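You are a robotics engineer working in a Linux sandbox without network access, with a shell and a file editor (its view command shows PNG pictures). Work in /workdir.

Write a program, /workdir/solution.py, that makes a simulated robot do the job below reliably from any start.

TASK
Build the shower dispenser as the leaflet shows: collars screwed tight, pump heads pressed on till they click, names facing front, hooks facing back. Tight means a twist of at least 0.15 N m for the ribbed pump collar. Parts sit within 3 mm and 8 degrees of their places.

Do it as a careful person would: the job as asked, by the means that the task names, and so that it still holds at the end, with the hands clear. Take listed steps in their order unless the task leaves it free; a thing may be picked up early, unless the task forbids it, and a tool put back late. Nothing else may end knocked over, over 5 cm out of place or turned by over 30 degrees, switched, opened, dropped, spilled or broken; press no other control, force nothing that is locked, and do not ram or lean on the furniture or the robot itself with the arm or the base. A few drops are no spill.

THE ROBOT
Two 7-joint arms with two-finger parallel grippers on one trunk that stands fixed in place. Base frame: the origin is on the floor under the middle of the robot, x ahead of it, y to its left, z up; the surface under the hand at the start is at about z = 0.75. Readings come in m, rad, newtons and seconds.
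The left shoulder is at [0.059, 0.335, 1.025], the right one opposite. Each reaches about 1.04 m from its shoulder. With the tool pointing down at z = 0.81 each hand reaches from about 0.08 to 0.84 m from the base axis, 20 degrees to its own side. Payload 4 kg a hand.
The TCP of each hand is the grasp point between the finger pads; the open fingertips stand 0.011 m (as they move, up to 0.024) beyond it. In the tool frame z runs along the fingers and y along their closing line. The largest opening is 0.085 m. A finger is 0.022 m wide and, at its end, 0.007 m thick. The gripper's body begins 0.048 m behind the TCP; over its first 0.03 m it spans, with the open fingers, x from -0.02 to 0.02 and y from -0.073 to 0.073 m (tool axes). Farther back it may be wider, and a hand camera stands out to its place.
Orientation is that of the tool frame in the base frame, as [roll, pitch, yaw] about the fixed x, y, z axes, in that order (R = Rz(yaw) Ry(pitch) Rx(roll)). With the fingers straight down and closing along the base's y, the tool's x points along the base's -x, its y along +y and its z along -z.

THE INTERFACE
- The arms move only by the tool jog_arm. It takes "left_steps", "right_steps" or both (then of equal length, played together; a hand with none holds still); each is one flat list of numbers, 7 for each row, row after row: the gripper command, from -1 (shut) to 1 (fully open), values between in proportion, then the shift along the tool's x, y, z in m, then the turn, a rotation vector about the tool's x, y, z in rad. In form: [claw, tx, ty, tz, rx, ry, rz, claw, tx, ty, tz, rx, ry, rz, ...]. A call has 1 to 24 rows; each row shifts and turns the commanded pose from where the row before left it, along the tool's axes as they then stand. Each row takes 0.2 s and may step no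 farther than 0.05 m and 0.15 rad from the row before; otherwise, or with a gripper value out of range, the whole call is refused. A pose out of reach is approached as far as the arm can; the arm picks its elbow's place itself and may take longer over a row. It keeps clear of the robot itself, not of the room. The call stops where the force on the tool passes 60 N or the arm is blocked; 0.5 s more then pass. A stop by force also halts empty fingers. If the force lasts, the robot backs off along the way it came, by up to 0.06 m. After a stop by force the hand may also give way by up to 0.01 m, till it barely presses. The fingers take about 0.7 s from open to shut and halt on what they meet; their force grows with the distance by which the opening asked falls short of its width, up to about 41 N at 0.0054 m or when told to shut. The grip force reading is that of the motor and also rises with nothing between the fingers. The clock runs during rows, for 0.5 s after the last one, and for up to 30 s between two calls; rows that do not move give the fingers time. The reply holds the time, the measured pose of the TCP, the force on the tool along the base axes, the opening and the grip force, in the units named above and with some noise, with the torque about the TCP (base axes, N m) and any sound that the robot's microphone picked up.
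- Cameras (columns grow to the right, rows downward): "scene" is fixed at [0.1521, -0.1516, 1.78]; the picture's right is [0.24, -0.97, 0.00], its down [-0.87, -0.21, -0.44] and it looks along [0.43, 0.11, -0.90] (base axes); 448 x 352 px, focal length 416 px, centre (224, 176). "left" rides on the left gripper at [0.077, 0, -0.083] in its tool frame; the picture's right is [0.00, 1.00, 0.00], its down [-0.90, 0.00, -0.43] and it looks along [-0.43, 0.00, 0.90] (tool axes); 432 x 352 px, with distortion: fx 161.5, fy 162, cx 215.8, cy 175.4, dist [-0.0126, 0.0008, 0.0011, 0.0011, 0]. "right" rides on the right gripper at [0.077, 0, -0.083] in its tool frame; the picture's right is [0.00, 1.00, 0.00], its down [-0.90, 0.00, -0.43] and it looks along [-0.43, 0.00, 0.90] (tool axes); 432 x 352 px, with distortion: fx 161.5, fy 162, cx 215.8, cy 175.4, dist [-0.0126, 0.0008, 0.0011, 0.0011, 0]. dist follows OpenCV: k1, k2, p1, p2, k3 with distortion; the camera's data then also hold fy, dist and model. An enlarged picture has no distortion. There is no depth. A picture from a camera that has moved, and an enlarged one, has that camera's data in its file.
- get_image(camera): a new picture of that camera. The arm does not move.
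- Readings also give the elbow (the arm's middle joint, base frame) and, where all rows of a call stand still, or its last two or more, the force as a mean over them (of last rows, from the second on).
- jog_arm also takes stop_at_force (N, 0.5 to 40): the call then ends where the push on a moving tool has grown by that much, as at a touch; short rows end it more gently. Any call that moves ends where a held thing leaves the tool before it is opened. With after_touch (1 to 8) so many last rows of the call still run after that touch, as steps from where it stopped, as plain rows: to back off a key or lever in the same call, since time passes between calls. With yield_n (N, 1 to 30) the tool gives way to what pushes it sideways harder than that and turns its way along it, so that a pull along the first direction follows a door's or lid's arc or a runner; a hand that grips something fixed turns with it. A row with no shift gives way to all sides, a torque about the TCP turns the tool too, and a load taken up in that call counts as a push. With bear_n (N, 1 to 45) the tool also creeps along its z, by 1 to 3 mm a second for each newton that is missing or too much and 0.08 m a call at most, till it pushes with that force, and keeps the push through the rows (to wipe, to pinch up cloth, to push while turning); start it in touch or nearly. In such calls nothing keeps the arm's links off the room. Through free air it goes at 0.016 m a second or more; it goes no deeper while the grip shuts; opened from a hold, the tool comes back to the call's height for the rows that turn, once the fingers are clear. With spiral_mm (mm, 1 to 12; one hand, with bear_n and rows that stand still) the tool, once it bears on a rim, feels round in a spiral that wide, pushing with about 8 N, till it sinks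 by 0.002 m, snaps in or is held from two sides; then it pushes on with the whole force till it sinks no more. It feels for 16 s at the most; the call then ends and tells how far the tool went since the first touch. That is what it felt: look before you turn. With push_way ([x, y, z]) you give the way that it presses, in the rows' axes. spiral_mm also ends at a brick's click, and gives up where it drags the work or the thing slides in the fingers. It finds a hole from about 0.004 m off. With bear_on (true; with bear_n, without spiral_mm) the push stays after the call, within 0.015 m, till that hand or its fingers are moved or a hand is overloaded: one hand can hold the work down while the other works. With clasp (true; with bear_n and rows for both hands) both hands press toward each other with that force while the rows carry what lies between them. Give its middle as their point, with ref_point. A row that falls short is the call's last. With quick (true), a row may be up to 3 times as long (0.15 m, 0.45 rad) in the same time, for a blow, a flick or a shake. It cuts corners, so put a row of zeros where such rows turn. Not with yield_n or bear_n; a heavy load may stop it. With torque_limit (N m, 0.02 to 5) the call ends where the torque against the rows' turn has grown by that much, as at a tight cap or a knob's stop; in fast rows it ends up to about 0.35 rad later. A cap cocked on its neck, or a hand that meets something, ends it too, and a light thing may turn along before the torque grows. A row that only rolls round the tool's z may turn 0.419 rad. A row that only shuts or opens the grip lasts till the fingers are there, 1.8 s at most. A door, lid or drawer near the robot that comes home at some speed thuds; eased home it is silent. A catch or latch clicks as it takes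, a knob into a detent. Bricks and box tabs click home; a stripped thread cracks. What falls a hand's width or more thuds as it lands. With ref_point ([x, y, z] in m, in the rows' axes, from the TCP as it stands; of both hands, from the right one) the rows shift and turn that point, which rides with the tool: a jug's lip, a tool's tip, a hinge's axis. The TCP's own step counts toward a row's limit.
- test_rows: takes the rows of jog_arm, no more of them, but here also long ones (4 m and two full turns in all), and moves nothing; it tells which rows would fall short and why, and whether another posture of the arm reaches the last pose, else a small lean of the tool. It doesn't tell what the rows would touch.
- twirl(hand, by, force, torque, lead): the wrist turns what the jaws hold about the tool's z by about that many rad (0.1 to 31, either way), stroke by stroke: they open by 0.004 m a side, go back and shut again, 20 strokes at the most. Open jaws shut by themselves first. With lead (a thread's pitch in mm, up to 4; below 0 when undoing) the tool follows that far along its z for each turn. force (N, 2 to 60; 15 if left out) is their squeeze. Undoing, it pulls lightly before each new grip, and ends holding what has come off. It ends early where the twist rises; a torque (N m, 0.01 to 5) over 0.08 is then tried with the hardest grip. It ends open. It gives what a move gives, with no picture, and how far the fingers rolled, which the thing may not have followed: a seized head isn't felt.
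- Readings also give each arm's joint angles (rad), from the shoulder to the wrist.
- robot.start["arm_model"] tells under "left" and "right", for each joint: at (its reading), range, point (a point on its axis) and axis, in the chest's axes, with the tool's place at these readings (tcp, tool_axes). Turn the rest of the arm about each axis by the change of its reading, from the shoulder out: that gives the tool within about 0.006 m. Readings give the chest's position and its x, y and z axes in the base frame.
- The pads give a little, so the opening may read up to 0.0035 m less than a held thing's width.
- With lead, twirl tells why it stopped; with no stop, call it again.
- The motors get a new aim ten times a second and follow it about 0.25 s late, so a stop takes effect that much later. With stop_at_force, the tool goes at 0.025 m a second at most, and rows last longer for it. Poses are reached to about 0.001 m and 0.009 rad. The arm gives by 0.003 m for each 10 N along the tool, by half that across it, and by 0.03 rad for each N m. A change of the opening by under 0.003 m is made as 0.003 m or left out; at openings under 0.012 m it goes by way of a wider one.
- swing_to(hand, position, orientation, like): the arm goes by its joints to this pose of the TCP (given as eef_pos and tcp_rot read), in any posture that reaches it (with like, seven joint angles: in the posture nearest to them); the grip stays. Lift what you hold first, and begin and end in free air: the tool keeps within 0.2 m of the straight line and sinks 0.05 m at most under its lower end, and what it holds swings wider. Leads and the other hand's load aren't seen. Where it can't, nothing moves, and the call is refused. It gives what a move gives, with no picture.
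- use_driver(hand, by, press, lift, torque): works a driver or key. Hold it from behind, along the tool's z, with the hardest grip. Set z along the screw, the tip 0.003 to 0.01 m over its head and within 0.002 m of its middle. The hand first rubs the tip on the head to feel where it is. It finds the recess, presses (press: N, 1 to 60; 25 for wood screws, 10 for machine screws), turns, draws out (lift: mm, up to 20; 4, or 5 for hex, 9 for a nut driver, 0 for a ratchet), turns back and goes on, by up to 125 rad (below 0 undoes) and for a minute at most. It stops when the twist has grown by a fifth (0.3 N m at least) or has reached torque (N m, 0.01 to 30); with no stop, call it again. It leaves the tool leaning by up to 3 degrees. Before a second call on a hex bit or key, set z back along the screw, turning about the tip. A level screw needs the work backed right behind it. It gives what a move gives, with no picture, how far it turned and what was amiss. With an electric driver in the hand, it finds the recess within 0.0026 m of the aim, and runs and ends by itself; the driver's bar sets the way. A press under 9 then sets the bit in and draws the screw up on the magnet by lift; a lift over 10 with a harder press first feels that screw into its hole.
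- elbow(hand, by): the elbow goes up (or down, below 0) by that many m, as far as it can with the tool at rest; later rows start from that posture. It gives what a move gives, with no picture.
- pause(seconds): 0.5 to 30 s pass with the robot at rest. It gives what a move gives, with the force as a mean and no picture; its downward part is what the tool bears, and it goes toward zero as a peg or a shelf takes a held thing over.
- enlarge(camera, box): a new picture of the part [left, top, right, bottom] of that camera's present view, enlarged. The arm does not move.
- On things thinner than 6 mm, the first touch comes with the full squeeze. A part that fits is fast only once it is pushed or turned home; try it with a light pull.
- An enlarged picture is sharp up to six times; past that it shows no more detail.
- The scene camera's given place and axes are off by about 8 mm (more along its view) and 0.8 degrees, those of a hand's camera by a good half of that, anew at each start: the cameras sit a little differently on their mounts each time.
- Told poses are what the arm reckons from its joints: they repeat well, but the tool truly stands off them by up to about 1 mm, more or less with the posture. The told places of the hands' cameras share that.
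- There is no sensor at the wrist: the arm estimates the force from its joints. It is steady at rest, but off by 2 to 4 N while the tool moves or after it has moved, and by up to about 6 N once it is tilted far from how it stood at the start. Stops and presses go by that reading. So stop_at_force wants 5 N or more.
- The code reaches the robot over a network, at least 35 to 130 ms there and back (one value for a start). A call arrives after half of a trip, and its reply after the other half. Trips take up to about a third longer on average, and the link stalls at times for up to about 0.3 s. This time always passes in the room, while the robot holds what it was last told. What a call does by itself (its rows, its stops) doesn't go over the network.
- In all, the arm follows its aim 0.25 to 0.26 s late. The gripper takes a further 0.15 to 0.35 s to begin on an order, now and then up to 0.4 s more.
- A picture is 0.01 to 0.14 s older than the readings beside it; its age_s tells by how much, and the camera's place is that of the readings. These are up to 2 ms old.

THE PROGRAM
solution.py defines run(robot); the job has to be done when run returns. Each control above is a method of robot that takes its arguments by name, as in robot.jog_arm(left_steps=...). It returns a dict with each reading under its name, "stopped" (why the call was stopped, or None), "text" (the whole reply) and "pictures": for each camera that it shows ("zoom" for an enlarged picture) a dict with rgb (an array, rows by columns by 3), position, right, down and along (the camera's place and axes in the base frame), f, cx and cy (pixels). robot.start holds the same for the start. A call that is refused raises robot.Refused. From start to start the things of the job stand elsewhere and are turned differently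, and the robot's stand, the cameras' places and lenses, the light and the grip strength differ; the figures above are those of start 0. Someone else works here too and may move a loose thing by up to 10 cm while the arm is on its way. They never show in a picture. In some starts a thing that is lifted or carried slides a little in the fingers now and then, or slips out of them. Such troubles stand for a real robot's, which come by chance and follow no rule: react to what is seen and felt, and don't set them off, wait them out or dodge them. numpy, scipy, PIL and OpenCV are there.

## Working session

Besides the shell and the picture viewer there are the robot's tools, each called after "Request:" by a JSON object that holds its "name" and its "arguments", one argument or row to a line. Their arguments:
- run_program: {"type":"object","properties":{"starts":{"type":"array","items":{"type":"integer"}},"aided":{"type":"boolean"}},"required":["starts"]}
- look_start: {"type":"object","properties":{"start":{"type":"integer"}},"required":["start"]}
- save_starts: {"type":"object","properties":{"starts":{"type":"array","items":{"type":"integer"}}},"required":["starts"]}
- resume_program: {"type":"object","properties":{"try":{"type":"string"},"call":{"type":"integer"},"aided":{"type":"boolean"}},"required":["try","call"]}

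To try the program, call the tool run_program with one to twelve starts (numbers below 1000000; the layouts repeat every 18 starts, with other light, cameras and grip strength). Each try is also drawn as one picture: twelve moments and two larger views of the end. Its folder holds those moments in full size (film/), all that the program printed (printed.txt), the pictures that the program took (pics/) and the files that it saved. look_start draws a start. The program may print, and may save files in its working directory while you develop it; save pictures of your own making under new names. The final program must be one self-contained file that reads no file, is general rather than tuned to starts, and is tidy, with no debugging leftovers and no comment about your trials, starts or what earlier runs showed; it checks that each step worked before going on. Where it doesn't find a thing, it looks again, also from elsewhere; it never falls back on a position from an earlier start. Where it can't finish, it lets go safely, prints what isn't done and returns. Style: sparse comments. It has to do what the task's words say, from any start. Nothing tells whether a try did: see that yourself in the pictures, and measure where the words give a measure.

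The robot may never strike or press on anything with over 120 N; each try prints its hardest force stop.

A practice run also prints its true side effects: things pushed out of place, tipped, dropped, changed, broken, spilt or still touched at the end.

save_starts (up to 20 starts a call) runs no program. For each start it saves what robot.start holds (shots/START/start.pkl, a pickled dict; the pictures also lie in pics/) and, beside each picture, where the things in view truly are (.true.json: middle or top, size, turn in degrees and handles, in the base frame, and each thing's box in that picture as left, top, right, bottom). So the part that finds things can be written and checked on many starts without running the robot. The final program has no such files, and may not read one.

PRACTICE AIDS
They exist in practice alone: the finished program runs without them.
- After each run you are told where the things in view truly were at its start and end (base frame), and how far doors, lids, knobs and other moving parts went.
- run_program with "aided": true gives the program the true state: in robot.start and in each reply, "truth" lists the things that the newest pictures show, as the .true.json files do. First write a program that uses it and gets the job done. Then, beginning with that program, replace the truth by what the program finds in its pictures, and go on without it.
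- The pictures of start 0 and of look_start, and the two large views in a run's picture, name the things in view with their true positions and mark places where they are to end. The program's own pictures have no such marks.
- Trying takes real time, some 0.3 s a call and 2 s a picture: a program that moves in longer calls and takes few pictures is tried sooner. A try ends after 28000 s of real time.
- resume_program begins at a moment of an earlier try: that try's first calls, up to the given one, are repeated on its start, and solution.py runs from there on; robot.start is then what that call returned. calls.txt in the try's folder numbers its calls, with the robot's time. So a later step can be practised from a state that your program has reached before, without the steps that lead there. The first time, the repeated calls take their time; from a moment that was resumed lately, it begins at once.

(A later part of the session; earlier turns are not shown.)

```bash
cd /workdir && n=$(grep -n "isn't gripped" runs/025_start132/log.txt | head -1 | cut -d: -f1); sed -n "$((n-6)),$((n+1))p" runs/025_start132/log.txt | cut -c1-220; echo; grep -n "base True\|base False" runs/025_start132/log.txt | cut -c1-100 | awk '{print}' | tail -22; echo; for s in 127 128 130 133 142; do echo "== $s"; grep -n "DROP pump \|DROP pump\[\|TRUE \[('[a-z ]*pump'\|LOOSE \[('pump\[\|drag r pump\|pick r pump\[.* [49]0 " runs/025_start$s/log.txt | cut -c1-330; done
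```

```text
214/78   *pick l orange bottle[675.3 315.0 774.9|-159.2 88.4 -42.2]q0.55 40 t=435
216/79    look_closely orange bottle[674.6 314.5 775.0|169.8 87.2 -73.9]q0.59 -> None
216/79       true-est orange dispenser bottle [ 0.7 -0.6  0.1] yaw 118.0 tilt 90
220/80    look_closely orange bottle[674.6 314.5 775.0|169.8 87.2 -73.9]q0.59 -> None
220/80       true-est orange dispenser bottle [12.7 59.4  0.1] yaw 119.0 tilt 90
222/80    > jog_arm 6 [634.8 397.2 816.8] w58.4 F [0.7, -0.8, 4.7] ['touch']
223/80    !! pick the orange bottle isn't gripped w57.9 [598.7 467.2 875.1|179.0 -52.8 -62.6]
223/80   !! make_ready the orange bottle isn't gripped w57.9 [598.7 467.2 875.1|179.0 -52.8 -62.6]

29:86/35    base True q0.92 [543.0 -124.1 794.2|0.0 0.0 -0.3]
45:103/40    base True q0.91 [542.4 -124.4 794.2|0.0 0.0 -0.3]
78:170/66    base True q0.84 [541.9 -124.1 794.2|0.0 0.0 -0.4]
94:189/71    base True q0.65 [541.9 -124.7 794.2|0.0 0.0 -0.2]
110:208/76    base True q0.62 [541.1 -125.2 794.2|0.0 0.0 0.0]
151:267/91    base True q0.60 [540.7 -125.3 794.2|0.0 0.0 -0.2]
167:284/96    base True q0.65 [542.3 -123.9 794.2|0.0 0.0 -0.2]
185:309/101    base True q0.64 [542.0 -124.1 794.2|0.0 0.0 -0.3]
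205:335/106    base True q0.65 [541.7 -124.0 794.2|0.0 0.0 -0.3]
225:361/111    base True q0.74 [541.5 -125.4 793.5|-0.0 0.0 0.0]
242:383/116    base True q0.75 [541.7 -125.4 793.5|-0.0 0.0 0.1]
259:403/121    base True q0.75 [541.4 -125.4 793.5|-0.0 0.0 0.2]
291:444/132    base True q0.72 [541.5 -125.0 793.5|-0.0 0.0 0.1]
340:524/143    base False q0.71 [529.6 -121.2 793.5|-0.0 0.0 -8.8]
341:526/144    base True q0.71 [529.9 -121.1 793.5|-0.0 0.0 -8.8]
367:577/148    base True q0.66 [530.1 -120.9 793.5|-0.0 0.0 -8.7]
411:654/159    base True q0.74 [531.6 -120.9 793.5|-0.0 0.0 -8.8]
428:674/164    base True q0.70 [531.5 -120.9 793.5|-0.0 0.0 -8.7]
445:692/169    base True q0.71 [531.4 -120.9 793.5|-0.0 0.0 -8.6]
462:713/174    base True q0.72 [533.1 -123.1 793.5|-0.0 0.0 -8.7]
477:732/179    base True q0.73 [532.4 -122.2 793.5|-0.0 0.0 -8.7]

== 127
227:334/95    DROP pump row 11 of 17 [533.8 20.7 874.9|0.1 -0.2 0.0]
235:374/114  TRUE [('dispenser pump', array([521.,  12., 820.]), 81.0, 42), ('dispenser pump', array([ 440., -295.,  814.]), -90.0, 0), ('dispenser pump', array([ 440., -375.,  814.]), -90.0, 0)]
236:374/114  LOOSE [('pump[438.7 -294.3 762.0|0.1 0.3 0.0]q0.64', array([ 438.9, -294.4,  814.1])), ('pump[438.6 -374.0 762.0|0.3 0.4 0.0]q0.61', array([ 439. , -374.2,  814.1]))]
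261:407/121    DROP pump row 4 of 20 [473.8 -257.3 850.7|-0.3 0.1 -0.0]
270:449/140  TRUE [('dispenser pump', array([521.,  12., 820.]), 79.0, 42), ('dispenser pump', array([ 468., -246.,  769.]), -174.0, 82)]
271:449/140  LOOSE [('pump[464.8 -296.9 762.5|-0.0 82.6 87.1]q0.61', array([ 467.4, -245.3,  769.2])), ('pump[462.7 -297.0 753.4|0.0 83.0 87.2]q0.38', array([ 465.2, -245.4,  759.8]))]
273:449/140   *drag r pump[464.8 -296.9 762.5|-0.0 82.6 87.1]q0.61 t=880
281:497/159  TRUE [('dispenser pump', array([521.,  12., 820.]), 79.0, 43), ('dispenser pump', array([ 459., -247.,  769.]), 177.0, 82)]
282:497/159  LOOSE [('pump[456.4 -298.7 762.2|-0.0 82.5 88.5]q0.59', array([ 457.8, -247. ,  769. ])), ('pump[454.0 -298.6 752.6|0.0 82.7 88.6]q0.43', array([ 455.3, -247. ,  759.2]))]
284:497/159   *drag r pump[454.0 -298.6 752.6|0.0 82.7 88.6]q0.43 t=1016
289:497/159   *drag r pump[456.4 -298.7 762.2|-0.0 82.5 88.5]q0.59 t=1016
297:546/178  TRUE [('dispenser pump', array([521.,  12., 820.]), 79.0, 43), ('dispenser pump', array([ 459., -247.,  769.]), -179.0, 83)]
298:546/178  LOOSE [('pump[460.8 -298.4 762.8|0.0 83.1 92.7]q0.37', array([ 458.4, -246.7,  769.1]))]
300:546/178   *drag r pump[460.8 -298.4 762.8|0.0 83.1 92.7]q0.37 t=1156
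308:597/197  TRUE [('dispenser pump', array([521.,  12., 820.]), 79.0, 43), ('dispenser pump', array([ 460., -247.,  769.]), -178.0, 83)]
410:818/231   *drag r pump head[566.6 92.2 760.1|-78.2 -10.9 -4.7]q0.46 t=1709
== 128
238:344/95    DROP pump row 6 of 17 [500.8 -261.4 850.2|-0.1 0.4 9.2]
245:354/99  TRUE [('dispenser pump', array([ 487., -251.,  769.]), -70.0, 82)]
246:354/99  LOOSE [('pump[443.3 -278.7 762.3|-0.0 82.4 31.8]q0.65', array([ 487.2, -251.5,  769.1]))]
248:354/99   *drag r pump[443.3 -278.7 762.3|-0.0 82.4 31.8]q0.65 t=631
254:369/103  TRUE [('dispenser pump', array([ 487., -253.,  769.]), -68.0, 83)]
255:369/103  LOOSE [('pump[442.2 -278.3 762.8|-0.0 83.1 28.9]q0.53', array([ 487.5, -253.3,  769.1]))]
257:369/103   *drag r pump[442.2 -278.3 762.8|-0.0 83.1 28.9]q0.53 t=690
264:416/122  TRUE [('dispenser pump', array([ 487., -253.,  769.]), -68.0, 83)]
265:416/122  LOOSE [('pump[441.9 -278.5 762.4|-0.0 82.8 28.8]q0.64', array([ 487.2, -253.5,  768.9]))]
267:416/122   *drag r pump[441.9 -278.5 762.4|-0.0 82.8 28.8]q0.64 t=826
275:467/141  TRUE [('dispenser pump', array([ 486., -254.,  769.]), -68.0, 83)]
276:467/141  LOOSE [('pump[440.9 -279.3 762.8|-0.0 83.0 29.0]q0.63', array([ 486.1, -254.2,  769.2]))]
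278:467/141   *drag r pump[440.9 -279.3 762.8|-0.0 83.0 29.0]q0.63 t=940
404:697/189    DROP pump head row 15 of 20 [564.3 -89.9 907.0|0.2 -0.2 -0.7]
== 130
263:374/108    DROP pump row 10 of 17 [524.1 -20.7 875.7|0.0 0.3 0.3]
273:414/127  TRUE [('dispenser pump', array([598., 201.,   9.]), -27.0, 82), ('dispenser pump', array([ 440., -325.,  814.]), -90.0, 0)]
274:414/127  LOOSE [('pump[440.0 -324.5 763.2|0.2 0.0 0.0]q0.62', array([ 440. , -324.7,  815.3]))]
296:477/151  TRUE [('dispenser pump', array([598., 201.,   9.]), -27.0, 82)]
303:519/170  TRUE [('dispenser pump', array([598., 201.,   9.]), -27.0, 82)]
377:650/181    DROP pump head row 2 of 19 [563.3 -152.9 824.7|-0.1 0.8 0.3]
409:691/192    DROP pump head row 13 of 20 [563.3 -35.0 907.2|0.2 0.0 0.1]
== 133
229:339/95    DROP pump row 3 of 17 [473.5 -129.3 851.4|-0.1 0.5 -0.0]
238:381/114  TRUE [('dispenser pump', array([ 365., -236.,    9.]), 93.0, 82), ('dispenser pump', array([ 440., -295.,  814.]), -90.0, 0), ('dispenser pump', array([ 440., -375.,  814.]), -90.0, 0)]
239:381/114  LOOSE [('pump[439.7 -295.1 762.1|-0.0 0.3 0.0]q0.64', array([ 439.9, -295.1,  814.2])), ('pump[439.6 -375.1 762.0|0.1 0.5 0.0]q0.58', array([ 440.1, -375.2,  814.1]))]
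278:462/143  TRUE [('dispenser pump', array([ 365., -236.,    9.]), 93.0, 82)]
285:500/162  TRUE [('dispenser pump', array([ 365., -236.,    9.]), 93.0, 82)]
372:639/172    DROP pump head row 2 of 19 [560.7 -204.4 829.0|-0.0 0.4 -0.3]
404:678/183    DROP pump head row 13 of 20 [562.0 -84.4 902.9|-0.1 0.5 -0.8]
== 142
203:299/86    DROP pump row 2 of 17 [464.4 -199.6 850.2|-0.2 0.7 0.0]
209:309/90  TRUE [('dispenser pump', array([ 481., -212.,  774.]), 140.0, 77), ('dispenser pump', array([ 440., -345.,  814.]), -90.0, 0), ('dispenser pump', array([ 440., -425.,  814.]), -90.0, 0)]
210:309/90  LOOSE [('pump[438.6 -344.7 762.1|-0.0 0.2 -0.0]q0.70', array([ 438.8, -344.7,  814.2])), ('pump[438.7 -425.0 761.9|-0.3 0.2 -0.0]q0.69', array([ 438.8, -424.7,  814. ])), ('pump[450.2 -253.8 762.0|-0.6 77.2 54.5]q0.65', array([ 479.3, -212.2,  773.5]))]
212:309/90   *drag r pump[450.2 -253.8 762.0|-0.6 77.2 54.5]q0.65 t=535
218:324/94  TRUE [('dispenser pump', array([ 475., -216.,  773.]), 30.0, 78), ('dispenser pump', array([ 440., -345.,  814.]), -90.0, 0), ('dispenser pump', array([ 440., -425.,  814.]), -90.0, 0)]
219:324/94  LOOSE [('pump[438.6 -344.7 762.1|-0.0 0.2 -0.0]q0.70', array([ 438.8, -344.7,  814.2])), ('pump[438.7 -425.0 761.9|-0.3 0.2 -0.0]q0.69', array([ 438.8, -424.7,  814. ])), ('pump[445.2 -259.1 763.0|0.1 79.6 56.7]q0.57', array([ 473.3, -216.3,  772.4]))]
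221:324/94   *drag r pump[445.2 -259.1 763.0|0.1 79.6 56.7]q0.57 t=586
228:371/113  TRUE [('dispenser pump', array([ 473., -215.,  774.]), -30.0, 77), ('dispenser pump', array([ 440., -345.,  814.]), -90.0, 0), ('dispenser pump', array([ 440., -425.,  814.]), -90.0, 0)]
229:371/113  LOOSE [('pump[438.4 -345.0 762.4|-0.2 0.3 -0.0]q0.71', array([ 438.7, -344.8,  814.5])), ('pump[438.6 -424.9 761.9|-0.3 0.3 -0.0]q0.69', array([ 438.8, -424.7,  814. ])), ('pump[445.5 -258.7 762.5|-0.2 77.7 59.2]q0.67', array([ 471.4, -214.8,  773.6]))]
231:371/113   *drag r pump[445.5 -258.7 762.5|-0.2 77.7 59.2]q0.67 t=715
238:416/132  TRUE [('dispenser pump', array([ 473., -218.,  773.]), -36.0, 78), ('dispenser pump', array([ 440., -345.,  814.]), -90.0, 0), ('dispenser pump', array([ 440., -425.,  814.]), -90.0, 0)]
239:416/132  LOOSE [('pump[438.7 -344.9 762.2|-0.2 0.2 -0.0]q0.72', array([ 438.8, -344.7,  814.3])), ('pump[438.6 -424.9 761.9|-0.1 0.3 0.0]q0.69', array([ 438.9, -424.8,  814. ])), ('pump[449.5 -263.7 762.4|0.3 77.8 64.2]q0.67', array([ 471.9, -218. ,  773.4]))]
241:416/132   *drag r pump[449.5 -263.7 762.4|0.3 77.8 64.2]q0.67 t=820
254:432/134    DROP pump row 5 of 17 [490.8 -209.7 850.7|-0.1 0.6 -0.2]
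262:474/153  TRUE [('dispenser pump', array([ 396., -256.,  766.]), 109.0, 102), ('dispenser pump', array([ 469., -211.,  769.]), -136.0, 82), ('dispenser pump', array([ 440., -425.,  814.]), -90.0, 0)]
263:474/153  LOOSE [('pump[438.4 -425.2 762.1|-0.4 0.4 -0.0]q0.67', array([ 438.7, -424.9,  814.2])), ('pump[448.0 -247.3 766.5|-180.0 85.2 8.3]q0.39', array([ 396.6, -254.8,  762.1]))]
265:474/153   *pick r pump[448.0 -247.3 766.5|-180.0 85.2 8.3]q0.39 90 t=944
274:514/173  TRUE [('dispenser pump', array([ 396., -256.,  766.]), 109.0, 102), ('dispenser pump', array([ 469., -211.,  769.]), -136.0, 82), ('dispenser pump', array([ 440., -425.,  814.]), -90.0, 0)]
275:514/173  LOOSE [('pump[438.5 -425.0 762.1|-0.3 0.3 -0.0]q0.69', array([ 438.8, -424.7,  814.2])), ('pump[446.0 -248.7 776.9|-179.6 78.1 7.7]q0.63', array([ 395.4, -255.2,  766.2]))]
277:514/173   *drag r pump[446.0 -248.7 776.9|-179.6 78.1 7.7]q0.63 t=1059
284:552/192  TRUE [('dispenser pump', array([ 396., -256.,  766.]), 109.0, 102), ('dispenser pump', array([ 469., -211.,  769.]), -136.0, 82), ('dispenser pump', array([ 440., -425.,  814.]), -90.0, 0)]
285:552/192  LOOSE [('pump[438.7 -425.0 761.7|-0.3 0.2 -0.0]q0.70', array([ 438.9, -424.7,  813.8])), ('pump[495.1 -254.5 762.8|0.0 82.5 122.2]q0.38', array([ 467.6, -210.8,  769.6]))]
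287:552/192   *pick r pump[495.1 -254.5 762.8|0.0 82.5 122.2]q0.38 40 t=1146
323:605/203    DROP pump row 8 of 17 [515.9 -213.4 849.9|-0.2 0.5 11.3]
330:615/207  TRUE [('dispenser pump', array([ 396., -256.,  766.]), 109.0, 102), ('dispenser pump', array([ 469., -200.,  769.]), 82.0, 82)]
331:615/207  LOOSE [('pump[416.2 -190.9 762.3|-0.0 82.6 -9.7]q0.67', array([ 467.1, -199.7,  769. ]))]
333:615/207   *drag r pump[416.2 -190.9 762.3|-0.0 82.6 -9.7]q0.67 t=1293
339:630/211  TRUE [('dispenser pump', array([ 396., -256.,  766.]), 109.0, 102), ('dispenser pump', array([ 468., -201.,  769.]), 82.0, 83)]
340:630/211  LOOSE [('pump[416.1 -191.3 762.4|0.0 82.8 -10.4]q0.58', array([ 466.9, -200.6,  768.9]))]
342:630/211   *drag r pump[416.1 -191.3 762.4|0.0 82.8 -10.4]q0.58 t=1349
349:675/230  TRUE [('dispenser pump', array([ 396., -256.,  766.]), 109.0, 102), ('dispenser pump', array([ 468., -201.,  769.]), 82.0, 83)]
350:675/230  LOOSE [('pump[416.2 -190.9 762.9|0.0 83.1 -10.4]q0.65', array([ 467.1, -200.3,  769.1]))]
352:675/230   *drag r pump[416.2 -190.9 762.9|0.0 83.1 -10.4]q0.65 t=1475
359:724/249  TRUE [('dispenser pump', array([ 396., -256.,  766.]), 109.0, 102), ('dispenser pump', array([ 468., -201.,  769.]), 82.0, 83)]
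360:724/249  LOOSE [('pump[446.0 -248.6 776.5|179.4 78.1 6.7]q0.63', array([ 395.4, -255.2,  765.8]))]
362:724/249   *drag r pump[446.0 -248.6 776.5|179.4 78.1 6.7]q0.63 t=1581
```

```bash
cd /workdir && for s in 130 131 133 136 137 128 140; do echo "== $s"; grep -n "DROP hook\|TRUE \[('hanging\|LOOSE \[('hook\|LOOSE \[\]\|drag r hook\|pick r hook\|free_place\|!! look_cl\|!! pick" runs/025_start$s/log.txt | awk '/DROP hook/{f=1} f' | cut -c1-250; done
```

```text
== 130
504:818/225    DROP hook row 13 of 18 [562.6 -86.5 875.7|-0.3 -0.2 1.0]
511:834/229  TRUE [('hanging hook', array([572., 140., 821.]), -89.0, 3), ('hanging hook', array([650., -92., 765.]), -95.0, 74)]
512:834/229  LOOSE [('hook[596.3 -86.8 762.2|0.0 74.0 -4.9]q0.67', array([651.3, -91.6, 765.6]))]
514:834/229   *pick r hook[596.3 -86.8 762.2|0.0 74.0 -4.9]q0.67 90 t=1713
522:845/232    free_place None -> ([539.0 -151.0 762.3|0.0 74.0 -60.0] R)
526:851/233   *pick r hook[539.2 -150.8 762.3|0.0 74.0 -60.0]q0.72 40 t=1769
527:853/234     !! look_closely the hook isn't where it was w22.7 [567.1 -199.1 885.3|-179.8 -0.2 -179.7]
528:853/234    !! pick the hook isn't where it was w22.7 [567.1 -199.1 885.3|-179.8 -0.2 -179.7]
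533:863/238  TRUE [('hanging hook', array([572., 140., 821.]), -89.0, 3), ('hanging hook', array([ 564., -198.,  768.]), -145.0, 80)]
534:863/238  LOOSE [('hook[642.7 -288.7 871.0|-166.0 9.4 -87.4]q0.52', array([ 655.8, -291.4,  817.3]))]
536:863/238   *drag r hook[642.7 -288.7 871.0|-166.0 9.4 -87.4]q0.52 t=1786
542:907/257  TRUE [('hanging hook', array([572., 140., 821.]), -89.0, 3), ('hanging hook', array([ 564., -198.,  768.]), -145.0, 80)]
543:907/257  LOOSE [('hook[534.3 -151.1 764.7|75.6 36.5 14.3]q0.54', array([ 564.3, -197.4,  768.4]))]
545:907/257   *pick r hook[534.3 -151.1 764.7|75.6 36.5 14.3]q0.54 90 t=1910
548:909/258    !! pick the hook can't be got at w85.3 [564.1 -197.1 889.3|179.9 -0.2 179.8]
555:947/277  TRUE [('hanging hook', array([572., 140., 821.]), -89.0, 3), ('hanging hook', array([ 564., -198.,  768.]), -145.0, 80)]
556:947/277  LOOSE []
== 131
385:689/195    DROP hook row 20 of 23 [562.8 138.9 821.4|-0.0 0.0 0.2]
392:705/199  TRUE [('hanging hook', array([642., 133., 767.]), 37.0, 90), ('hanging hook', array([ 680., -284.,  814.]), -90.0, 4)]
393:705/199  LOOSE [('hook[664.9 -284.3 761.3|0.2 4.0 0.3]q0.59', array([ 680.7, -284.4,  814.3])), ('hook[456.0 180.2 774.0|-1.7 69.4 88.4]q0.62', array([456. , 234.9, 781.8]))]
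395:705/199   *pick r hook[456.0 180.2 774.0|-1.7 69.4 88.4]q0.62 90 t=1364
396:707/200     !! look_closely the hook isn't where it was w85.2 [455.6 235.3 901.9|179.9 0.0 179.8]
397:707/200    !! pick the hook isn't where it was w85.2 [455.6 235.3 901.9|179.9 0.0 179.8]
403:751/219  TRUE [('hanging hook', array([642., 133., 767.]), 37.0, 90), ('hanging hook', array([ 680., -284.,  814.]), -90.0, 4)]
404:751/219  LOOSE [('hook[666.2 -284.3 760.8|0.3 3.8 1.4]q0.57', array([ 681.8, -284.1,  813.9])), ('hook[463.3 367.6 767.9|-90.0 -0.1 -180.0]q0.36', array([451.3, 313.6, 767.9]))]
406:751/219   *pick r hook[463.3 367.6 767.9|-90.0 -0.1 -180.0]q0.36 40 t=1490
411:759/219    !! pick the right arm can't reach its place w85.2 [431.5 259.1 922.8|179.8 0.0 180.0]
418:797/238  TRUE [('hanging hook', array([642., 133., 767.]), 37.0, 90), ('hanging hook', array([ 680., -284.,  814.]), -90.0, 4)]
419:797/238  LOOSE [('hook[666.1 -284.2 760.6|0.4 4.0 1.1]q0.56', array([ 681.8, -284.3,  813.6])), ('hook[589.2 141.7 766.8|90.0 0.0 68.1]q0.52', array([643.8, 132.7, 766.8]))]
421:797/238   *drag r hook[589.2 141.7 766.8|90.0 0.0 68.1]q0.52 t=1587
426:797/238  *pick r hook[666.1 -284.2 760.6|0.4 4.0 1.1]q0.56 t=1587
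432:807/240    DROP hook row 8 of 21 [633.0 -86.2 800.0|-0.0 -0.1 0.0]
438:817/244  TRUE [('hanging hook', array([642., 133., 767.]), 36.0, 90), ('hanging hook', array([662., -93., 767.]), 114.0, 90)]
439:817/244  LOOSE [('hook[607.8 -96.6 766.0|-88.8 7.6 -72.6]q0.54', array([662.9, -91.9, 765.5]))]
441:817/244   *pick r hook[607.8 -96.6 766.0|-88.8 7.6 -72.6]q0.54 90 t=1650
449:827/247    free_place None -> ([579.8 -236.6 766.7|-90.0 0.0 180.0] R)
453:833/248   *pick r hook[580.5 -237.0 766.7|-90.0 0.0 180.0]q0.75 40 t=1707
461:844/251    free_place None -> ([666.1 -206.6 760.7|0.0 0.0 179.9] R)
466:851/252  *pick r hook[666.4 -206.8 760.7|0.0 3.0 179.9]q0.63 t=1741
== 133
472:778/206    DROP hook row 1 of 27 [623.2 -232.5 800.1|-0.6 3.7 0.1]
478:788/210  TRUE [('hanging hook', array([ 665., -255.,  777.]), -89.0, 93), ('hanging hook', array([ 680., -334.,  814.]), -90.0, 4)]
479:788/210  LOOSE [('hook[663.8 -334.5 760.6|0.0 4.5 -0.7]q0.63', array([ 680. , -334.7,  813.5])), ('hook[612.7 -256.3 791.3|-175.5 87.4 -174.4]q0.55', array([ 666.1, -255.3,  776.9]))]
481:788/210   *drag r hook[612.7 -256.3 791.3|-175.5 87.4 -174.4]q0.55 t=1598
486:802/214  TRUE [('hanging hook', array([ 663., -255.,  776.]), -89.0, 90), ('hanging hook', array([ 680., -334.,  814.]), -90.0, 4)]
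487:802/214  LOOSE [('hook[664.0 -334.7 760.7|-0.1 4.0 -1.2]q0.63', array([ 679.8, -334.9,  813.8])), ('hook[726.6 -221.5 758.7|-17.9 -0.4 90.0]q0.52', array([ 710. , -209.8,  810.1]))]
489:802/214  *pick r hook[726.6 -221.5 758.7|-17.9 -0.4 90.0]q0.52 t=1650
490:805/215    !! look_closely the hook isn't where it was w39.7 [690.0 -211.0 903.5|179.5 7.8 179.7]
491:805/215   !! pick the hook isn't where it was w39.7 [690.0 -211.0 903.5|179.5 7.8 179.7]
495:815/219  TRUE [('hanging hook', array([ 663., -255.,  776.]), -89.0, 90), ('hanging hook', array([ 680., -334.,  814.]), -90.0, 4)]
496:815/219  LOOSE [('hook[664.0 -334.7 760.7|-0.1 4.0 -1.2]q0.63', array([ 679.8, -334.9,  813.8])), ('hook[574.7 -48.3 757.3|-89.9 0.1 178.8]q0.62', array([ 561.6, -102. ,  757.4]))]
498:815/219   *drag r hook[574.7 -48.3 757.3|-89.9 0.1 178.8]q0.62 t=1697
504:858/238  TRUE [('hanging hook', array([ 663., -255.,  776.]), -89.0, 90), ('hanging hook', array([ 680., -334.,  814.]), -90.0, 4)]
505:858/238  LOOSE [('hook[664.3 -334.3 761.0|0.4 4.1 0.8]q0.60', array([ 680.1, -334.5,  814. ])), ('hook[608.9 -256.1 787.8|-83.5 87.5 -82.5]q0.54', array([ 662.9, -255.7,  776.1]))]
507:858/238   *pick r hook[608.9 -256.1 787.8|-83.5 87.5 -82.5]q0.54 90 t=1814
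510:860/239    !! pick the hook can't be got at w84.8 [661.5 -256.1 896.4|179.9 -0.2 -179.7]
== 136
461:718/173    DROP hook row 12 of 21 [593.7 -136.1 896.0|0.3 -0.1 0.4]
467:728/177  TRUE [('hanging hook', array([572.,  90., 822.]), -89.0, 1), ('hanging hook', array([ 630., -108.,  767.]), 160.0, 90)]
468:728/177  LOOSE [('hook[581.4 -132.0 767.0|-90.0 0.0 -50.9]q0.66', array([ 630.9, -107.3,  767.1]))]
470:728/177   *pick r hook[581.4 -132.0 767.0|-90.0 0.0 -50.9]q0.66 90 t=1364
478:740/180    free_place None -> ([625.5 -105.7 767.0|-90.0 0.0 180.0] R)
482:751/181   *pick r hook[625.1 -106.5 767.0|-90.0 0.0 180.0]q0.70 40 t=1433
483:754/182     !! look_closely the hook isn't where it was w36.7 [612.3 -161.4 886.5|-180.0 -0.2 -180.0]
484:754/182    !! pick the hook isn't where it was w36.7 [612.3 -161.4 886.5|-180.0 -0.2 -180.0]
490:794/201  TRUE [('hanging hook', array([572.,  90., 822.]), -89.0, 1), ('hanging hook', array([ 612., -161.,  782.]), -91.0, 107)]
491:794/201  LOOSE [('hook[625.6 -107.2 784.1|-99.5 -0.5 179.8]q0.52', array([ 613.4, -160.4,  775.3]))]
493:794/201   *pick r hook[625.6 -107.2 784.1|-99.5 -0.5 179.8]q0.52 90 t=1528
501:806/204    free_place None -> ([670.5 -105.7 767.0|-90.0 0.0 180.0] R)
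505:812/205   *pick r hook[670.9 -105.6 767.0|-90.0 0.0 180.0]q0.80 40 t=1559
513:824/208    free_place None -> ([665.7 -257.4 761.0|0.0 0.0 -179.7] R)
518:831/209  *pick r hook[666.3 -256.7 761.0|0.0 3.0 -179.7]q0.56 t=1594
== 137
550:966/215    DROP hook row 6 of 18 [647.2 -212.8 800.6|-0.2 0.7 -0.2]
556:976/219  TRUE [('hanging hook', array([574.,  39., 821.]), -90.0, 3), ('hanging hook', array([ 659., -212.,  774.]), 155.0, 90)]
557:976/219  LOOSE [('hook[635.7 -259.2 763.0|165.4 -89.8 79.9]q0.59', array([ 658.4, -210.2,  774.8]))]
559:976/219   *pick r hook[635.7 -259.2 763.0|165.4 -89.8 79.9]q0.59 90 t=1729
567:986/222    free_place None -> ([593.7 -342.8 762.2|60.0 -90.0 0.0] R)
571:995/223   *pick r hook[595.0 -342.7 762.2|60.0 -90.0 0.0]q0.52 40 t=1793
579:1008/226    free_place None -> ([593.7 -387.8 762.2|60.0 -90.0 0.0] R)
583:1014/227   *pick r hook[595.1 -387.3 762.2|60.0 -90.0 0.0]q0.72 40 t=1831
591:1027/230    free_place None -> ([593.7 -387.8 762.2|60.0 -90.0 0.0] R)
595:1033/231   *pick r hook[595.1 -388.0 762.2|60.0 -90.0 0.0]q0.70 40 t=1864
603:1046/234    free_place None -> ([593.7 -387.8 762.2|60.0 -90.0 0.0] R)
607:1052/235   *pick r hook[595.2 -388.4 762.2|60.0 -90.0 0.0]q0.71 40 t=1898
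615:1065/238    free_place None -> ([593.7 -387.8 762.2|60.0 -90.0 0.0] R)
619:1073/239   *drag r hook[593.2 -387.9 762.2|60.0 -90.0 0.0]q0.72 t=1934
625:1091/243  TRUE [('hanging hook', array([574.,  39., 821.]), -90.0, 3), ('hanging hook', array([ 565., -394.,  774.]), -30.0, 90)]
626:1091/243  LOOSE [('hook[590.3 -347.5 762.3|-74.7 -90.0 134.9]q0.60', array([ 563.4, -394.4,  774.3]))]
628:1091/243   *pick r hook[590.3 -347.5 762.3|-74.7 -90.0 134.9]q0.60 40 t=1965
636:1103/246    free_place None -> ([593.7 -387.8 762.2|60.0 -90.0 0.0] R)
640:1109/247   *pick r hook[594.4 -388.7 762.2|60.0 -90.0 0.0]q0.72 40 t=2026
648:1124/250    free_place None -> ([593.7 -387.8 762.2|60.0 -90.0 0.0] R)
652:1130/251   *pick r hook[593.8 -387.9 762.2|60.0 -90.0 0.0]q0.70 40 t=2062
660:1142/254    free_place None -> ([593.7 -387.8 762.2|60.0 -90.0 0.0] R)
664:1148/255   *pick r hook[592.9 -388.1 762.2|60.0 -90.0 0.0]q0.72 40 t=2094
672:1161/258    free_place None -> ([593.7 -387.8 762.2|60.0 -90.0 0.0] R)
676:1167/259   *pick r hook[593.7 -389.1 762.2|60.0 -90.0 0.0]q0.68 40 t=2128
684:1182/262    free_place None -> ([593.7 -387.8 762.2|60.0 -90.0 0.0] R)
688:1188/263   *drag r hook[594.3 -388.5 762.2|60.0 -90.0 0.0]q0.70 t=2163
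== 128
468:792/207    DROP hook row 13 of 16 [559.6 -187.2 821.7|0.2 -0.2 -0.3]
475:808/211  TRUE [('hanging hook', array([574.,  39., 822.]), -90.0, 2), ('hanging hook', array([ 633., -184.,  765.]), -87.0, 74)]
476:808/211  LOOSE [('hook[578.6 -188.3 761.3|-0.1 74.0 3.2]q0.63', array([ 633.7, -185.2,  764.7]))]
478:808/211   *pick r hook[578.6 -188.3 761.3|-0.1 74.0 3.2]q0.63 90 t=1680
486:819/214    free_place None -> ([539.1 -251.0 761.1|0.0 74.0 -60.0] R)
490:827/215   *pick r hook[539.8 -250.9 761.1|0.0 74.0 -60.0]q0.84 40 t=1739
498:838/218    free_place None -> ([663.7 -307.3 760.2|0.0 0.0 -0.2] R)
542:938/224  *pick r hook[665.9 -305.5 760.2|0.0 3.0 -0.2]q0.86 t=1884
== 140
446:685/167    DROP hook row 15 of 22 [564.1 -84.6 917.3|-0.2 0.0 2.1]
453:701/171  TRUE [('hanging hook', array([572., 140., 821.]), -88.0, 3), ('hanging hook', array([652., -91., 765.]), -96.0, 74)]
454:701/171  LOOSE [('hook[595.7 -84.9 761.8|-0.1 74.0 -5.9]q0.64', array([650.6, -90.5, 765.2]))]
456:701/171   *pick r hook[595.7 -84.9 761.8|-0.1 74.0 -5.9]q0.64 90 t=1365
464:712/174    free_place None -> ([538.4 -152.4 761.9|0.0 74.0 -60.0] R)
468:718/175   *pick r hook[538.3 -152.2 761.9|0.0 74.0 -60.0]q0.83 40 t=1422
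476:729/178    free_place None -> ([663.1 -205.5 761.0|0.0 0.0 0.2] R)
503:787/182  *pick r hook[665.2 -205.1 761.0|0.0 3.0 0.2]q0.75 t=1514
```

```bash
cd /workdir && sed -n 291,341p runs/025_start132/log.txt | cut -c1-200; for d in runs/024_start*; do grep "base True" $d/log.txt | sed -n '1p;$p' | awk '{printf "%s %s %s %s %s   ", $5,$6,$7,$8,$9}'; echo $d; done
```

```text
444/132    base True q0.72 [541.5 -125.0 793.5|-0.0 0.0 0.1]
445/133    LIH collar q0.81 [0.1 0.2 26.4|179.9 -0.1 -164.7] w32.8
445/133       true-est ribbed pump collar [0.9 0.3 0. ] yaw -105.0 tilt 1
445/133   seat [543.2 -57.8 843.5|-0.0 0.0 0.1]
448/133    > jog_arm 6 [543.5 -57.9 884.2] w32.8 F [-1.0, -0.1, -0.2] ['touch']
449/134    LIH collar q0.80 [-0.2 0.3 26.3|179.9 -0.1 -164.7] w32.8
449/134       true-est ribbed pump collar [ 1.4  0.4 -0.7] yaw -105.0 tilt 1
452/134    > jog_arm 6 [544.  -58.5 884.8] w32.8 F [0.0, -0.9, 1.5] ['touch']
455/134    > jog_arm 6 [543.2 -56.9 881.6] w32.8 F [1.3, -0.1, 1.0] ['touch']
455/134   lower_in over 11.8 off [0.  1.4]
456/134    > jog_arm  [543.  -58.  874.7] w32.8 F [-2.5, -2.5, 14.7] ['', 'T-0.12 yaw-56']
457/134    > jog_arm  [542.4 -58.1 874. ] w32.8 F [-5.3, -2.4, 15.3] ['', 'T0.04 yaw-98']
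465/134    > jog_arm  [542.8 -58.1 870.5] w31.7 F [-2.9, -3.1, 15.3] ['', 'T0.10 yaw-57']
466/134    > jog_arm  [542.1 -58.4 870.1] w31.7 F [-3.4, -1.7, 15.2] ['', 'T-0.04 yaw-98']
474/134    > jog_arm  [543.  -58.7 866.5] w32.0 F [-2.0, -0.8, 14.4] ['', 'T0.03 yaw-57']
475/134    > jog_arm  [542.3 -58.6 865.9] w32.0 F [-4.8, -1.9, 14.7] ['', 'T0.03 yaw-98']
483/134    > jog_arm  [542.  -56.1 864.8] w32.8 F [-0.9, -0.2, 1.4] ['STOP', 'T-0.25 yaw112']
484/134    > jog_arm  [542.2 -55.5 864.5] w32.8 F [-2.2, -1.4, 16.5] ['', 'T0.20 yaw108']
485/134    > jog_arm  [542.  -55.9 864.5] w32.8 F [-5.8, -3.0, 13.6] ['', 'T0.16 yaw104']
486/134    > jog_arm  [542.2 -55.9 863.8] w32.8 F [-4.0, -2.5, 12.6] ['', 'T0.09 yaw99']
487/134    > jog_arm  [542.6 -56.1 862.7] w32.8 F [-3.6, -2.1, 13.9] ['', 'T0.15 yaw95']
488/134    > jog_arm  [542.6 -55.9 862.1] w31.2 F [-0.7, 1.3, 1.2] ['STOP', 'T-0.10 yaw83']
489/134    > jog_arm  [542.6 -55.5 861.9] w31.2 F [-4.8, -1.6, 15.9] ['', 'T0.18 yaw79']
490/134    > jog_arm  [542.1 -55.  861.6] w31.2 F [-2.2, -1.3, 15.9] ['', 'T0.79 yaw76']
491/134    > jog_arm  [541.  -53.6 861.6] w31.2 F [-5.5, -0.5, 14.7] ['', 'T0.77 yaw72']
491/134   screw over -8.2
495/134 *mount_part r collar 0 t=950
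495/134  *make_ready r collar[589.1 -395.3 759.9|-0.0 -0.0 0.0]q0.66 t=950
495/134  *pick r collar[589.1 -395.3 759.9|-0.0 -0.0 0.0]q0.66 t=950
498/135   look_closely collar[589.3 -394.7 760.2|0.0 -0.0 -0.0]q0.85 -> None
498/135      true-est ribbed pump collar [-48.3 340.7  84.1] yaw 54.0 tilt 0
503/136   LIH collar q0.85 [0.3 0.3 26.7|-179.8 -0.1 180.0] w31.2
503/136      true-est ribbed pump collar [-48.  340.7  72. ] yaw 54.0 tilt 0
503/136  *put r 0 t=962
504/136    DROP collar row 6 of 18 [570.2 -283.8 876.6|-0.0 -0.3 -0.1]
504/136    !! aim_at the collar has slipped out w46.4 [570.3 -283.9 903.3|-179.7 0.4 179.9]
504/136   !! put the collar has slipped out w46.4 [570.3 -283.9 903.3|-179.7 0.4 179.9]
505/136  *search r collar None [ 570.3 -283.9  903.3] 0.2050 t=966
505/136   *survey r [ 430.3 -423.9] [ 710.3 -143.9] 0.2050 collar t=966
514/140    spot 13.8s (collar[573.6 -303.2 759.9|-0.0 0.0 -0.0]q0.65 collar[479.5 -200.6 784.5|179.9 87.7 -8.4]q0.47 collar[655.6 -355.1 765.6|-0.7 90.0 -2.0]q0.40 collar[472.0 -182.9 765.7|-0.7 90.0 
514/140  TRUE []
514/140  LOOSE [('collar[589.2 -475.1 759.9|-0.0 0.0 -0.0]q0.62', array([ 589.2, -475.1,  768.6])), ('collar[573.6 -303.2 759.9|-0.0 0.0 -0.0]q0.65', array([ 573.6, -303.2,  768.7]))]
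514/140  *make_ready r collar[573.6 -303.2 759.9|-0.0 0.0 -0.0]q0.65 t=978
514/140  *pick r collar[573.6 -303.2 759.9|-0.0 0.0 -0.0]q0.65 t=978
517/141   look_closely collar[573.6 -302.5 760.2|-0.0 -0.0 -0.0]q0.89 -> None
517/141      true-est ribbed pump collar [-32.6 248.5  84.1] yaw 54.0 tilt 0
522/142   LIH collar q0.87 [-0.5 0.3 26.0|179.9 0.2 -179.8] w31.7
522/142      true-est ribbed pump collar [-32.2 248.6  71.8] yaw 54.0 tilt 0
522/142  *put r 0 t=1003
524/143    base False q0.71 [529.6 -121.2 793.5|-0.0 0.0 -8.8]
526/144    base True q0.71 [529.9 -121.1 793.5|-0.0 0.0 -8.8]
[541.2 -25.1 793.9|-0.0 0.0 0.0]   [542.0 -22.3 794.2|-0.0 0.0 -0.2]   runs/024_start127
[541.3 -74.6 794.0|-0.0 0.0 0.2]   [544.8 -72.6 793.1|-0.0 0.0 0.3]   runs/024_start128
runs/024_start130
[542.9 24.3 793.9|-0.0 -0.0 -0.0]   [548.9 27.6 793.7|0.0 0.0 2.9]   runs/024_start131
[542.3 -124.1 794.4|0.0 0.0 0.2]   [546.7 -126.1 793.6|-0.0 0.0 -0.6]   runs/024_start132
[542.2 -24.3 794.0|0.0 0.0 -0.0]   [547.5 -24.6 794.4|-0.0 0.0 0.8]   runs/024_start133
[543.3 -24.8 794.1|-0.0 0.0 -0.0]   [543.8 -23.9 794.2|-0.0 0.0 2.4]   runs/024_start135
[543.6 -24.3 793.7|0.0 -0.0 0.2]   [546.7 -23.4 793.8|-0.0 0.0 2.4]   runs/024_start136
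[542.0 -73.7 794.0|-0.0 0.0 0.2]   [544.7 -74.1 794.0|-0.0 0.0 0.2]   runs/024_start137
[541.7 25.1 794.1|0.0 0.0 -0.1]   [543.3 26.7 794.1|0.0 0.0 -0.1]   runs/024_start139
[541.3 25.5 794.1|0.0 -0.0 0.1]   [543.6 27.5 793.9|0.0 0.0 -0.4]   runs/024_start140
[542.3 -74.4 794.3|0.0 -0.0 0.1]   [545.6 -72.3 793.5|-0.0 0.0 -0.5]   runs/024_start142
```

```bash
cd /workdir && n=$(grep -n "DROP pump " runs/025_start136/log.txt | head -1 | cut -d: -f1); sed -n "$((n-3)),$((n+14))p" runs/025_start136/log.txt | cut -c1-200; echo ----137; n=$(grep -n "DROP collar" runs/025_start137/log.txt | head -1 | cut -d: -f1); sed -n "$((n-1)),$((n+62))p" runs/025_start137/log.txt | grep -v "true-est" | cut -c1-230
```

```text
384/106   LIH pump q0.69 [0.3 0.2 99.8|-179.9 0.1 179.9] w14.0
384/106      true-est dispenser pump [-0.9  0.4  0.3] yaw -90.0 tilt 0
384/106  *put r 0 t=675
385/106    DROP pump row 14 of 17 [541.9 -24.4 884.5|-0.0 0.2 -0.2]
385/106    !! aim_at the pump has slipped out w29.5 [542.6 -24.5 984.3|-179.9 -0.2 179.7]
391/106    > jog_arm 6 [543.8 -24.8 919.2] w0.0 F [-0.5, -1.5, 2.1] ['touch']
392/106    > jog_arm 40 [539.8 -27.7 886. ] w0.0 F [-0.8, -1.8, 9.2] []
394/106    > jog_arm 6 [543.6 -24.5 919. ] w0.0 F [-1.2, -1.1, 1.7] ['touch']
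397/106    > jog_arm 6 [542.1 -24.  918.7] w0.0 F [-0.4, 0.3, 0.4] ['touch']
398/106   press pump[542.8 -25.3 785.0|-0.0 0.0 -0.1]q0.69 -> 0.0055
398/106   !! put a pump is stuck above its seat w0.0 [541.7 -24.9 938.8|-180.0 0.0 179.7]
398/106  !! mount_part a pump is stuck above its seat w0.0 [541.7 -24.9 938.8|-180.0 0.0 179.7]
399/106 *mount_part r pump -1 t=705
399/106  *make_ready r pump[441.1 -374.7 762.1|0.1 0.1 0.0]q0.61 t=705
399/106  *pick r pump[441.1 -374.7 762.1|0.1 0.1 0.0]q0.61 t=705
402/107   look_closely pump[440.5 -374.9 762.4|-0.0 0.4 -0.0]q0.69 -> None
402/107      true-est dispenser pump [-0.9 -0.1 -0.5] yaw -90.0 tilt 0
408/108   LIH pump q0.68 [0.6 -0.3 98.9|179.7 -0.0 179.9] w14.0
----137
440/108  *put r 0 t=811
441/108    DROP collar row 15 of 18 [541.9 -75.6 918.3|0.0 -0.1 -0.1]
441/108    !! aim_at the collar has slipped out w46.7 [541.7 -75.6 945.2|-179.7 -0.3 179.7]
443/108  *make_ready r collar[541.2 -75.4 851.2|-0.0 0.0 -0.1]q0.91 t=818
443/108  *pick r collar[541.2 -75.4 851.2|-0.0 0.0 -0.1]q0.91 t=818
446/109    !! look_closely the collar isn't where it was w43.5 [541.4 -75.1 907.8|-179.6 -0.4 179.7]
446/109   !! pick the collar isn't where it was w43.5 [541.4 -75.1 907.8|-179.6 -0.4 179.7]
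447/109  *search r collar None [541.4 -75.1 907.8] 0.2200 t=823
447/109   *survey r [ 401.4 -215.1] [681.4  64.9] 0.2200 collar t=823
456/113    spot 26.5s (collar[587.5 -196.7 760.2|0.0 -0.0 -0.0]q0.15 collar[588.7 -47.8 767.0|-179.2 -1.8 0.2]q0.10 collar[557.1 40.8 760.2|-0.0 -0.0 0.0]q0.00 collar[555.9 -190.1 760.2|0.0 -0.0 -0.0]q0.00 collar[506.4 -87.6 760.2
456/113   *survey r [ 351.7 -644.6] [811.7  85.4] 0.2200 collar t=835
488/128    spot 68.5s (collar[365.0 -625.6 763.6|-1.1 85.5 179.8]q0.45 collar[364.8 -584.1 766.2|-3.6 89.8 176.0]q0.45 collar[653.7 -301.1 775.1|0.3 89.9 0.9]q0.39 collar[654.7 -384.9 766.6|0.1 89.9 0.3]q0.39 collar[518.0 -426.0 7
488/128  TRUE []
488/128  LOOSE [('collar[588.7 -425.3 760.5|-0.0 0.1 -0.0]q0.67', array([ 588.7, -425.3,  769.2])), ('collar[365.0 -625.6 763.6|-1.1 85.5 179.8]q0.45', array([ 356.2, -625.8,  764.3]))]
488/128  *make_ready r collar[588.7 -425.3 760.5|-0.0 0.1 -0.0]q0.67 t=906
488/128  *pick r collar[588.7 -425.3 760.5|-0.0 0.1 -0.0]q0.67 t=906
491/129    !! look_closely the collar isn't where it was w43.2 [588.3 -425.4 817.3|179.9 -0.1 164.9]
491/129   !! pick the collar isn't where it was w43.2 [588.3 -425.4 817.3|179.9 -0.1 164.9]
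492/129  *search r collar None [ 588.3 -425.4  817.3] 0.2350 t=944
492/129   *survey r [ 448.3 -565.4] [ 728.3 -285.4] 0.2350 collar t=944
501/133    spot 12.4s (collar[688.1 -433.0 760.3|-0.0 -0.0 0.0]q0.71 collar[653.4 -383.2 776.3|0.1 89.9 0.4]q0.42 collar[653.3 -310.4 775.9|0.1 90.0 0.5]q0.38 collar[517.3 -345.5 767.4|-180.0 0.0 0.0]q0.35 collar[517.5 -425.8 767.
501/133   *survey r [ 351.7 -644.6] [811.7  85.4] 0.2350 collar t=957
531/148  TRUE []
531/148  LOOSE [('collar[365.0 -625.6 763.6|-1.1 85.5 179.8]q0.45', array([ 356.2, -625.8,  764.3])), ('collar[688.2 -433.1 760.3|-0.1 -0.1 0.0]q0.58', array([ 688.2, -433.1,  769.1]))]
531/148  *make_ready r collar[688.2 -433.1 760.3|-0.1 -0.1 0.0]q0.58 t=1010
531/148   *pick r collar[688.2 -433.1 760.3|-0.1 -0.1 0.0]q0.58 40 t=1010
533/149    look_closely collar[688.3 -432.8 760.9|-0.0 -0.1 -0.0]q0.85 -> None
536/150    look_closely collar[688.3 -433.8 761.1|-0.1 -0.1 0.0]q0.86 -> None
542/151    LIH collar q0.88 [-9.4 -1.5 27.4|140.0 0.3 90.3] w32.8
542/151   *put_down r None t=1032
542/151    free_place None -> ([611.7 -434.6 760.2|0.0 0.0 -90.0] R)
545/152    LIH collar q0.87 [-10.1 0.1 26.9|140.0 0.3 90.3] w32.8
547/152    > jog_arm 5 [ 602.7 -434.7  788.3] w32.8 F [-1.5, 0.1, 0.7] ['touch']
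549/152  *pick r collar[612.2 -434.8 760.2|0.0 0.0 -90.0]q0.87 t=1048
553/153   look_closely collar[612.7 -434.8 760.8|-0.0 0.0 -90.0]q0.92 -> None
559/154   LIH collar q0.87 [0.0 -0.4 25.9|-179.8 -0.2 -104.9] w32.3
559/154  *put r 0 t=1065
564/155    base True q0.72 [541.6 -75.0 794.2|-0.0 0.0 -0.3]
565/156    LIH collar q0.81 [-0.0 0.0 25.8|-179.8 -0.1 -104.9] w32.3
565/156   seat [542.7 -74.8 844.2|-0.0 0.0 -0.3]
567/156    > jog_arm 6 [543.5 -74.2 902.8] w32.3 F [-1.0, 1.1, -0.6] ['touch']
568/157    LIH collar q0.81 [0.2 0.2 25.8|-179.8 -0.1 -104.9] w32.3
571/157    > jog_arm 6 [544.  -74.1 903.2] w32.3 F [-1.1, 1.1, 1.5] ['touch']
573/157    > jog_arm 6 [544.1 -74.5 903.2] w32.3 F [-1.1, -0.6, 2.2] ['touch']
576/157    > jog_arm 6 [542.7 -74.5 903.2] w32.3 F [-1.0, 1.0, 1.4] ['touch']
579/157    > jog_arm 6 [542.9 -75.8 903. ] w32.3 F [-1.0, -0.2, -0.1] ['touch']
582/157    > jog_arm 6 [543.3 -75.6 903. ] w32.3 F [-0.8, 1.3, 1.4] ['touch']
585/157    > jog_arm 6 [544.3 -74.6 902.8] w32.3 F [-1.8, -0.4, 0.6] ['touch']
586/158    LIH collar q0.83 [0.4 -0.1 25.6|-179.8 -0.1 -104.9] w32.3
589/158    > jog_arm 6 [544.3 -73.  902.9] w32.3 F [-1.2, -0.6, 1.2] ['touch']
592/158    > jog_arm 6 [543.6 -73.4 902.6] w32.3 F [1.9, 0.2, 2.3] ['touch']
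594/158    > jog_arm 6 [543.5 -73.6 902.8] w32.3 F [-0.6, 0.0, 0.9] ['touch']
597/158    > jog_arm 6 [542.9 -73.4 902.8] w32.3 F [0.4, 0.4, 1.8] ['touch']
600/158    > jog_arm 6 [542.4 -74.2 903.2] w32.3 F [-0.7, 0.6, 0.6] ['touch']
603/158    > jog_arm 6 [542.5 -75.6 902.8] w32.3 F [-0.1, -0.3, -0.1] ['touch']
```

```bash
cd /workdir && echo ----140; n=$(grep -n "DROP pump head" runs/025_start140/log.txt | head -1 | cut -d: -f1); sed -n "$((n-1)),$((n+30))p" runs/025_start140/log.txt | cut -c1-260 | grep -v "^[0-9/]* *\*survey"; echo ----131; n=$(grep -n "DROP neck" runs/025_start131/log.txt | head -1 | cut -d: -f1); sed -n "$((n-1)),$((n+50))p" runs/025_start131/log.txt | grep "TRUE\|LOOSE\|drag\|pick\|jog" | cut -c1-260
```

```text
----140
550/124  *put r 1 t=1052
551/124    DROP pump head row 13 of 18 [563.2 80.3 907.5|-0.2 0.3 0.5]
551/124    !! aim_at the pump head has slipped out w40.0 [563.5 80.5 935.6|-179.9 -0.4 -179.9]
551/124   !! put the pump head has slipped out w40.0 [563.5 80.5 935.6|-179.9 -0.4 -179.9]
552/124  *search r pump head None [563.5  80.5 935.6] 0.2050 t=1058
561/128    spot 140.0s (pump head[606.1 58.0 769.3|78.9 -12.6 134.4]q0.40 pump head[447.2 226.9 760.6|82.6 -10.6 86.5]q0.32 pump head[534.2 206.1 773.2|-175.9 15.3 -94.1]q0.29 pump head[448.5 189.0 780.4|-71.3 42.4 -77.1]q0.24 pump head[533.9 204.9 777.6|168.7
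593/143    spot 301.5s (pump head[605.9 57.7 769.3|83.0 -11.7 134.5]q0.41 pump head[525.5 -246.3 758.6|-2.6 -19.2 -9.9]q0.37 pump head[526.2 -324.4 752.6|-0.4 -23.5 1.0]q0.36 pump head[739.2 89.1 749.9|0.0 0.0 -154.5]q0.36 pump head[728.9 -195.3 770.1|179.9 -0
593/143  TRUE [('pump head', array([622.,  54., 769.]), 97.0, 82)]
593/143  LOOSE [('pump head[519.1 -244.3 761.1|0.0 0.1 0.1]q0.59', array([ 506.7, -244.4,  770.6])), ('pump head[519.1 -324.3 761.3|-0.0 0.3 -0.3]q0.60', array([ 506.7, -324.3,  770.9])), ('pump head[605.9 57.7 769.3|83.0 -11.7 134.5]q0.41', array([621.3,  55.
593/143  *make_ready r pump head[605.9 57.7 769.3|83.0 -11.7 134.5]q0.41 t=1144
593/143   *pick r pump head[605.9 57.7 769.3|83.0 -11.7 134.5]q0.41 90 t=1144
595/144     !! look_closely the pump head isn't where it was w84.8 [622.2 54.8 887.9|180.0 -0.1 179.7]
595/144    !! pick the pump head isn't where it was w84.8 [622.2 54.8 887.9|180.0 -0.1 179.7]
595/144   !! make_ready the pump head isn't where it was w84.8 [622.2 54.8 887.9|180.0 -0.1 179.7]
595/144  !! mount_part practice cap w84.8 [622.2 54.8 887.9|180.0 -0.1 179.7]
595/144 *mount_part r pump head 0 t=1176
595/144  *make_ready r pump head[519.1 -244.3 761.1|0.0 0.1 0.1]q0.59 t=1176
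595/144  *pick r pump head[519.1 -244.3 761.1|0.0 0.1 0.1]q0.59 t=1176
598/145   look_closely pump head[518.7 -244.5 760.9|0.0 0.1 0.1]q0.76 -> None
598/145      true-est pump head [115.7 298.5  -1.4] yaw 97.0 tilt 82
605/146   LIH pump head q0.72 [0.1 -0.0 28.0|-179.9 0.2 -179.7] w24.8
605/146      true-est pump head [115.4 298.5 -13.5] yaw 97.0 tilt 82
605/146  *put r 0 t=1189
607/147    base True q0.53 [543.6 26.5 794.0|0.0 0.0 1.4]
608/148    LIH pump head q0.64 [-0.1 -0.1 28.0|-179.9 0.1 -179.6] w24.8
608/148       true-est pump head [  89.5   41.1 -159.9] yaw 97.0 tilt 82
608/148   seat [545.1 26.7 880.0|0.0 0.0 1.4]
611/148    > jog_arm 6 [546.   26.8 916.1] w24.8 F [0.2, -0.1, 1.2] ['touch']
611/148   lower_in over 8.1 off [ 0.9 -0.1]
612/148   > jog_arm 30 [545.2  26.5 908.6] w24.8 F [0.6, 1.1, 1.4] ['heard: snap', 'touch']
----131
323/101  TRUE [('neck seal', array([583.,  66., 768.]), 88.0, 60)]
323/101  LOOSE [('neck seal[588.3 66.9 766.2|2.3 61.0 -153.1]q0.50', array([584.4,  65.1, 768.6]))]
323/101   *drag l neck seal[588.3 66.9 766.2|2.3 61.0 -153.1]q0.50 t=590
363/120  TRUE [('neck seal', array([583.,  66., 768.]), 88.0, 60)]
363/120  LOOSE [('neck seal[619.1 642.3 769.9|0.8 73.2 90.4]q0.42', array([619.2, 647. , 771.3]))]
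363/120   *pick l neck seal[619.1 642.3 769.9|0.8 73.2 90.4]q0.42 90 t=662
365/121    !! pick the neck seal isn't where it was w85.2 [620.8 646.8 890.8|-179.9 0.2 -147.0]
407/140  TRUE [('neck seal', array([583.,  66., 768.]), 88.0, 60)]
407/140  LOOSE [('neck seal[729.5 646.2 757.7|0.5 75.4 92.4]q0.39', array([729.4, 651. , 759. ]))]
407/140   *drag l neck seal[729.5 646.2 757.7|0.5 75.4 92.4]q0.39 t=749
457/159  TRUE [('neck seal', array([583.,  66., 768.]), 88.0, 60)]
457/159  LOOSE [('neck seal[852.7 650.8 775.4|-179.2 73.5 90.8]q0.37', array([852.7, 646. , 774. ]))]
457/159   *drag l neck seal[852.7 650.8 775.4|-179.2 73.5 90.8]q0.37 t=849
464/159  *pick r pump[440.7 -244.9 762.1|-0.1 0.2 -0.0]q0.65 t=867
```

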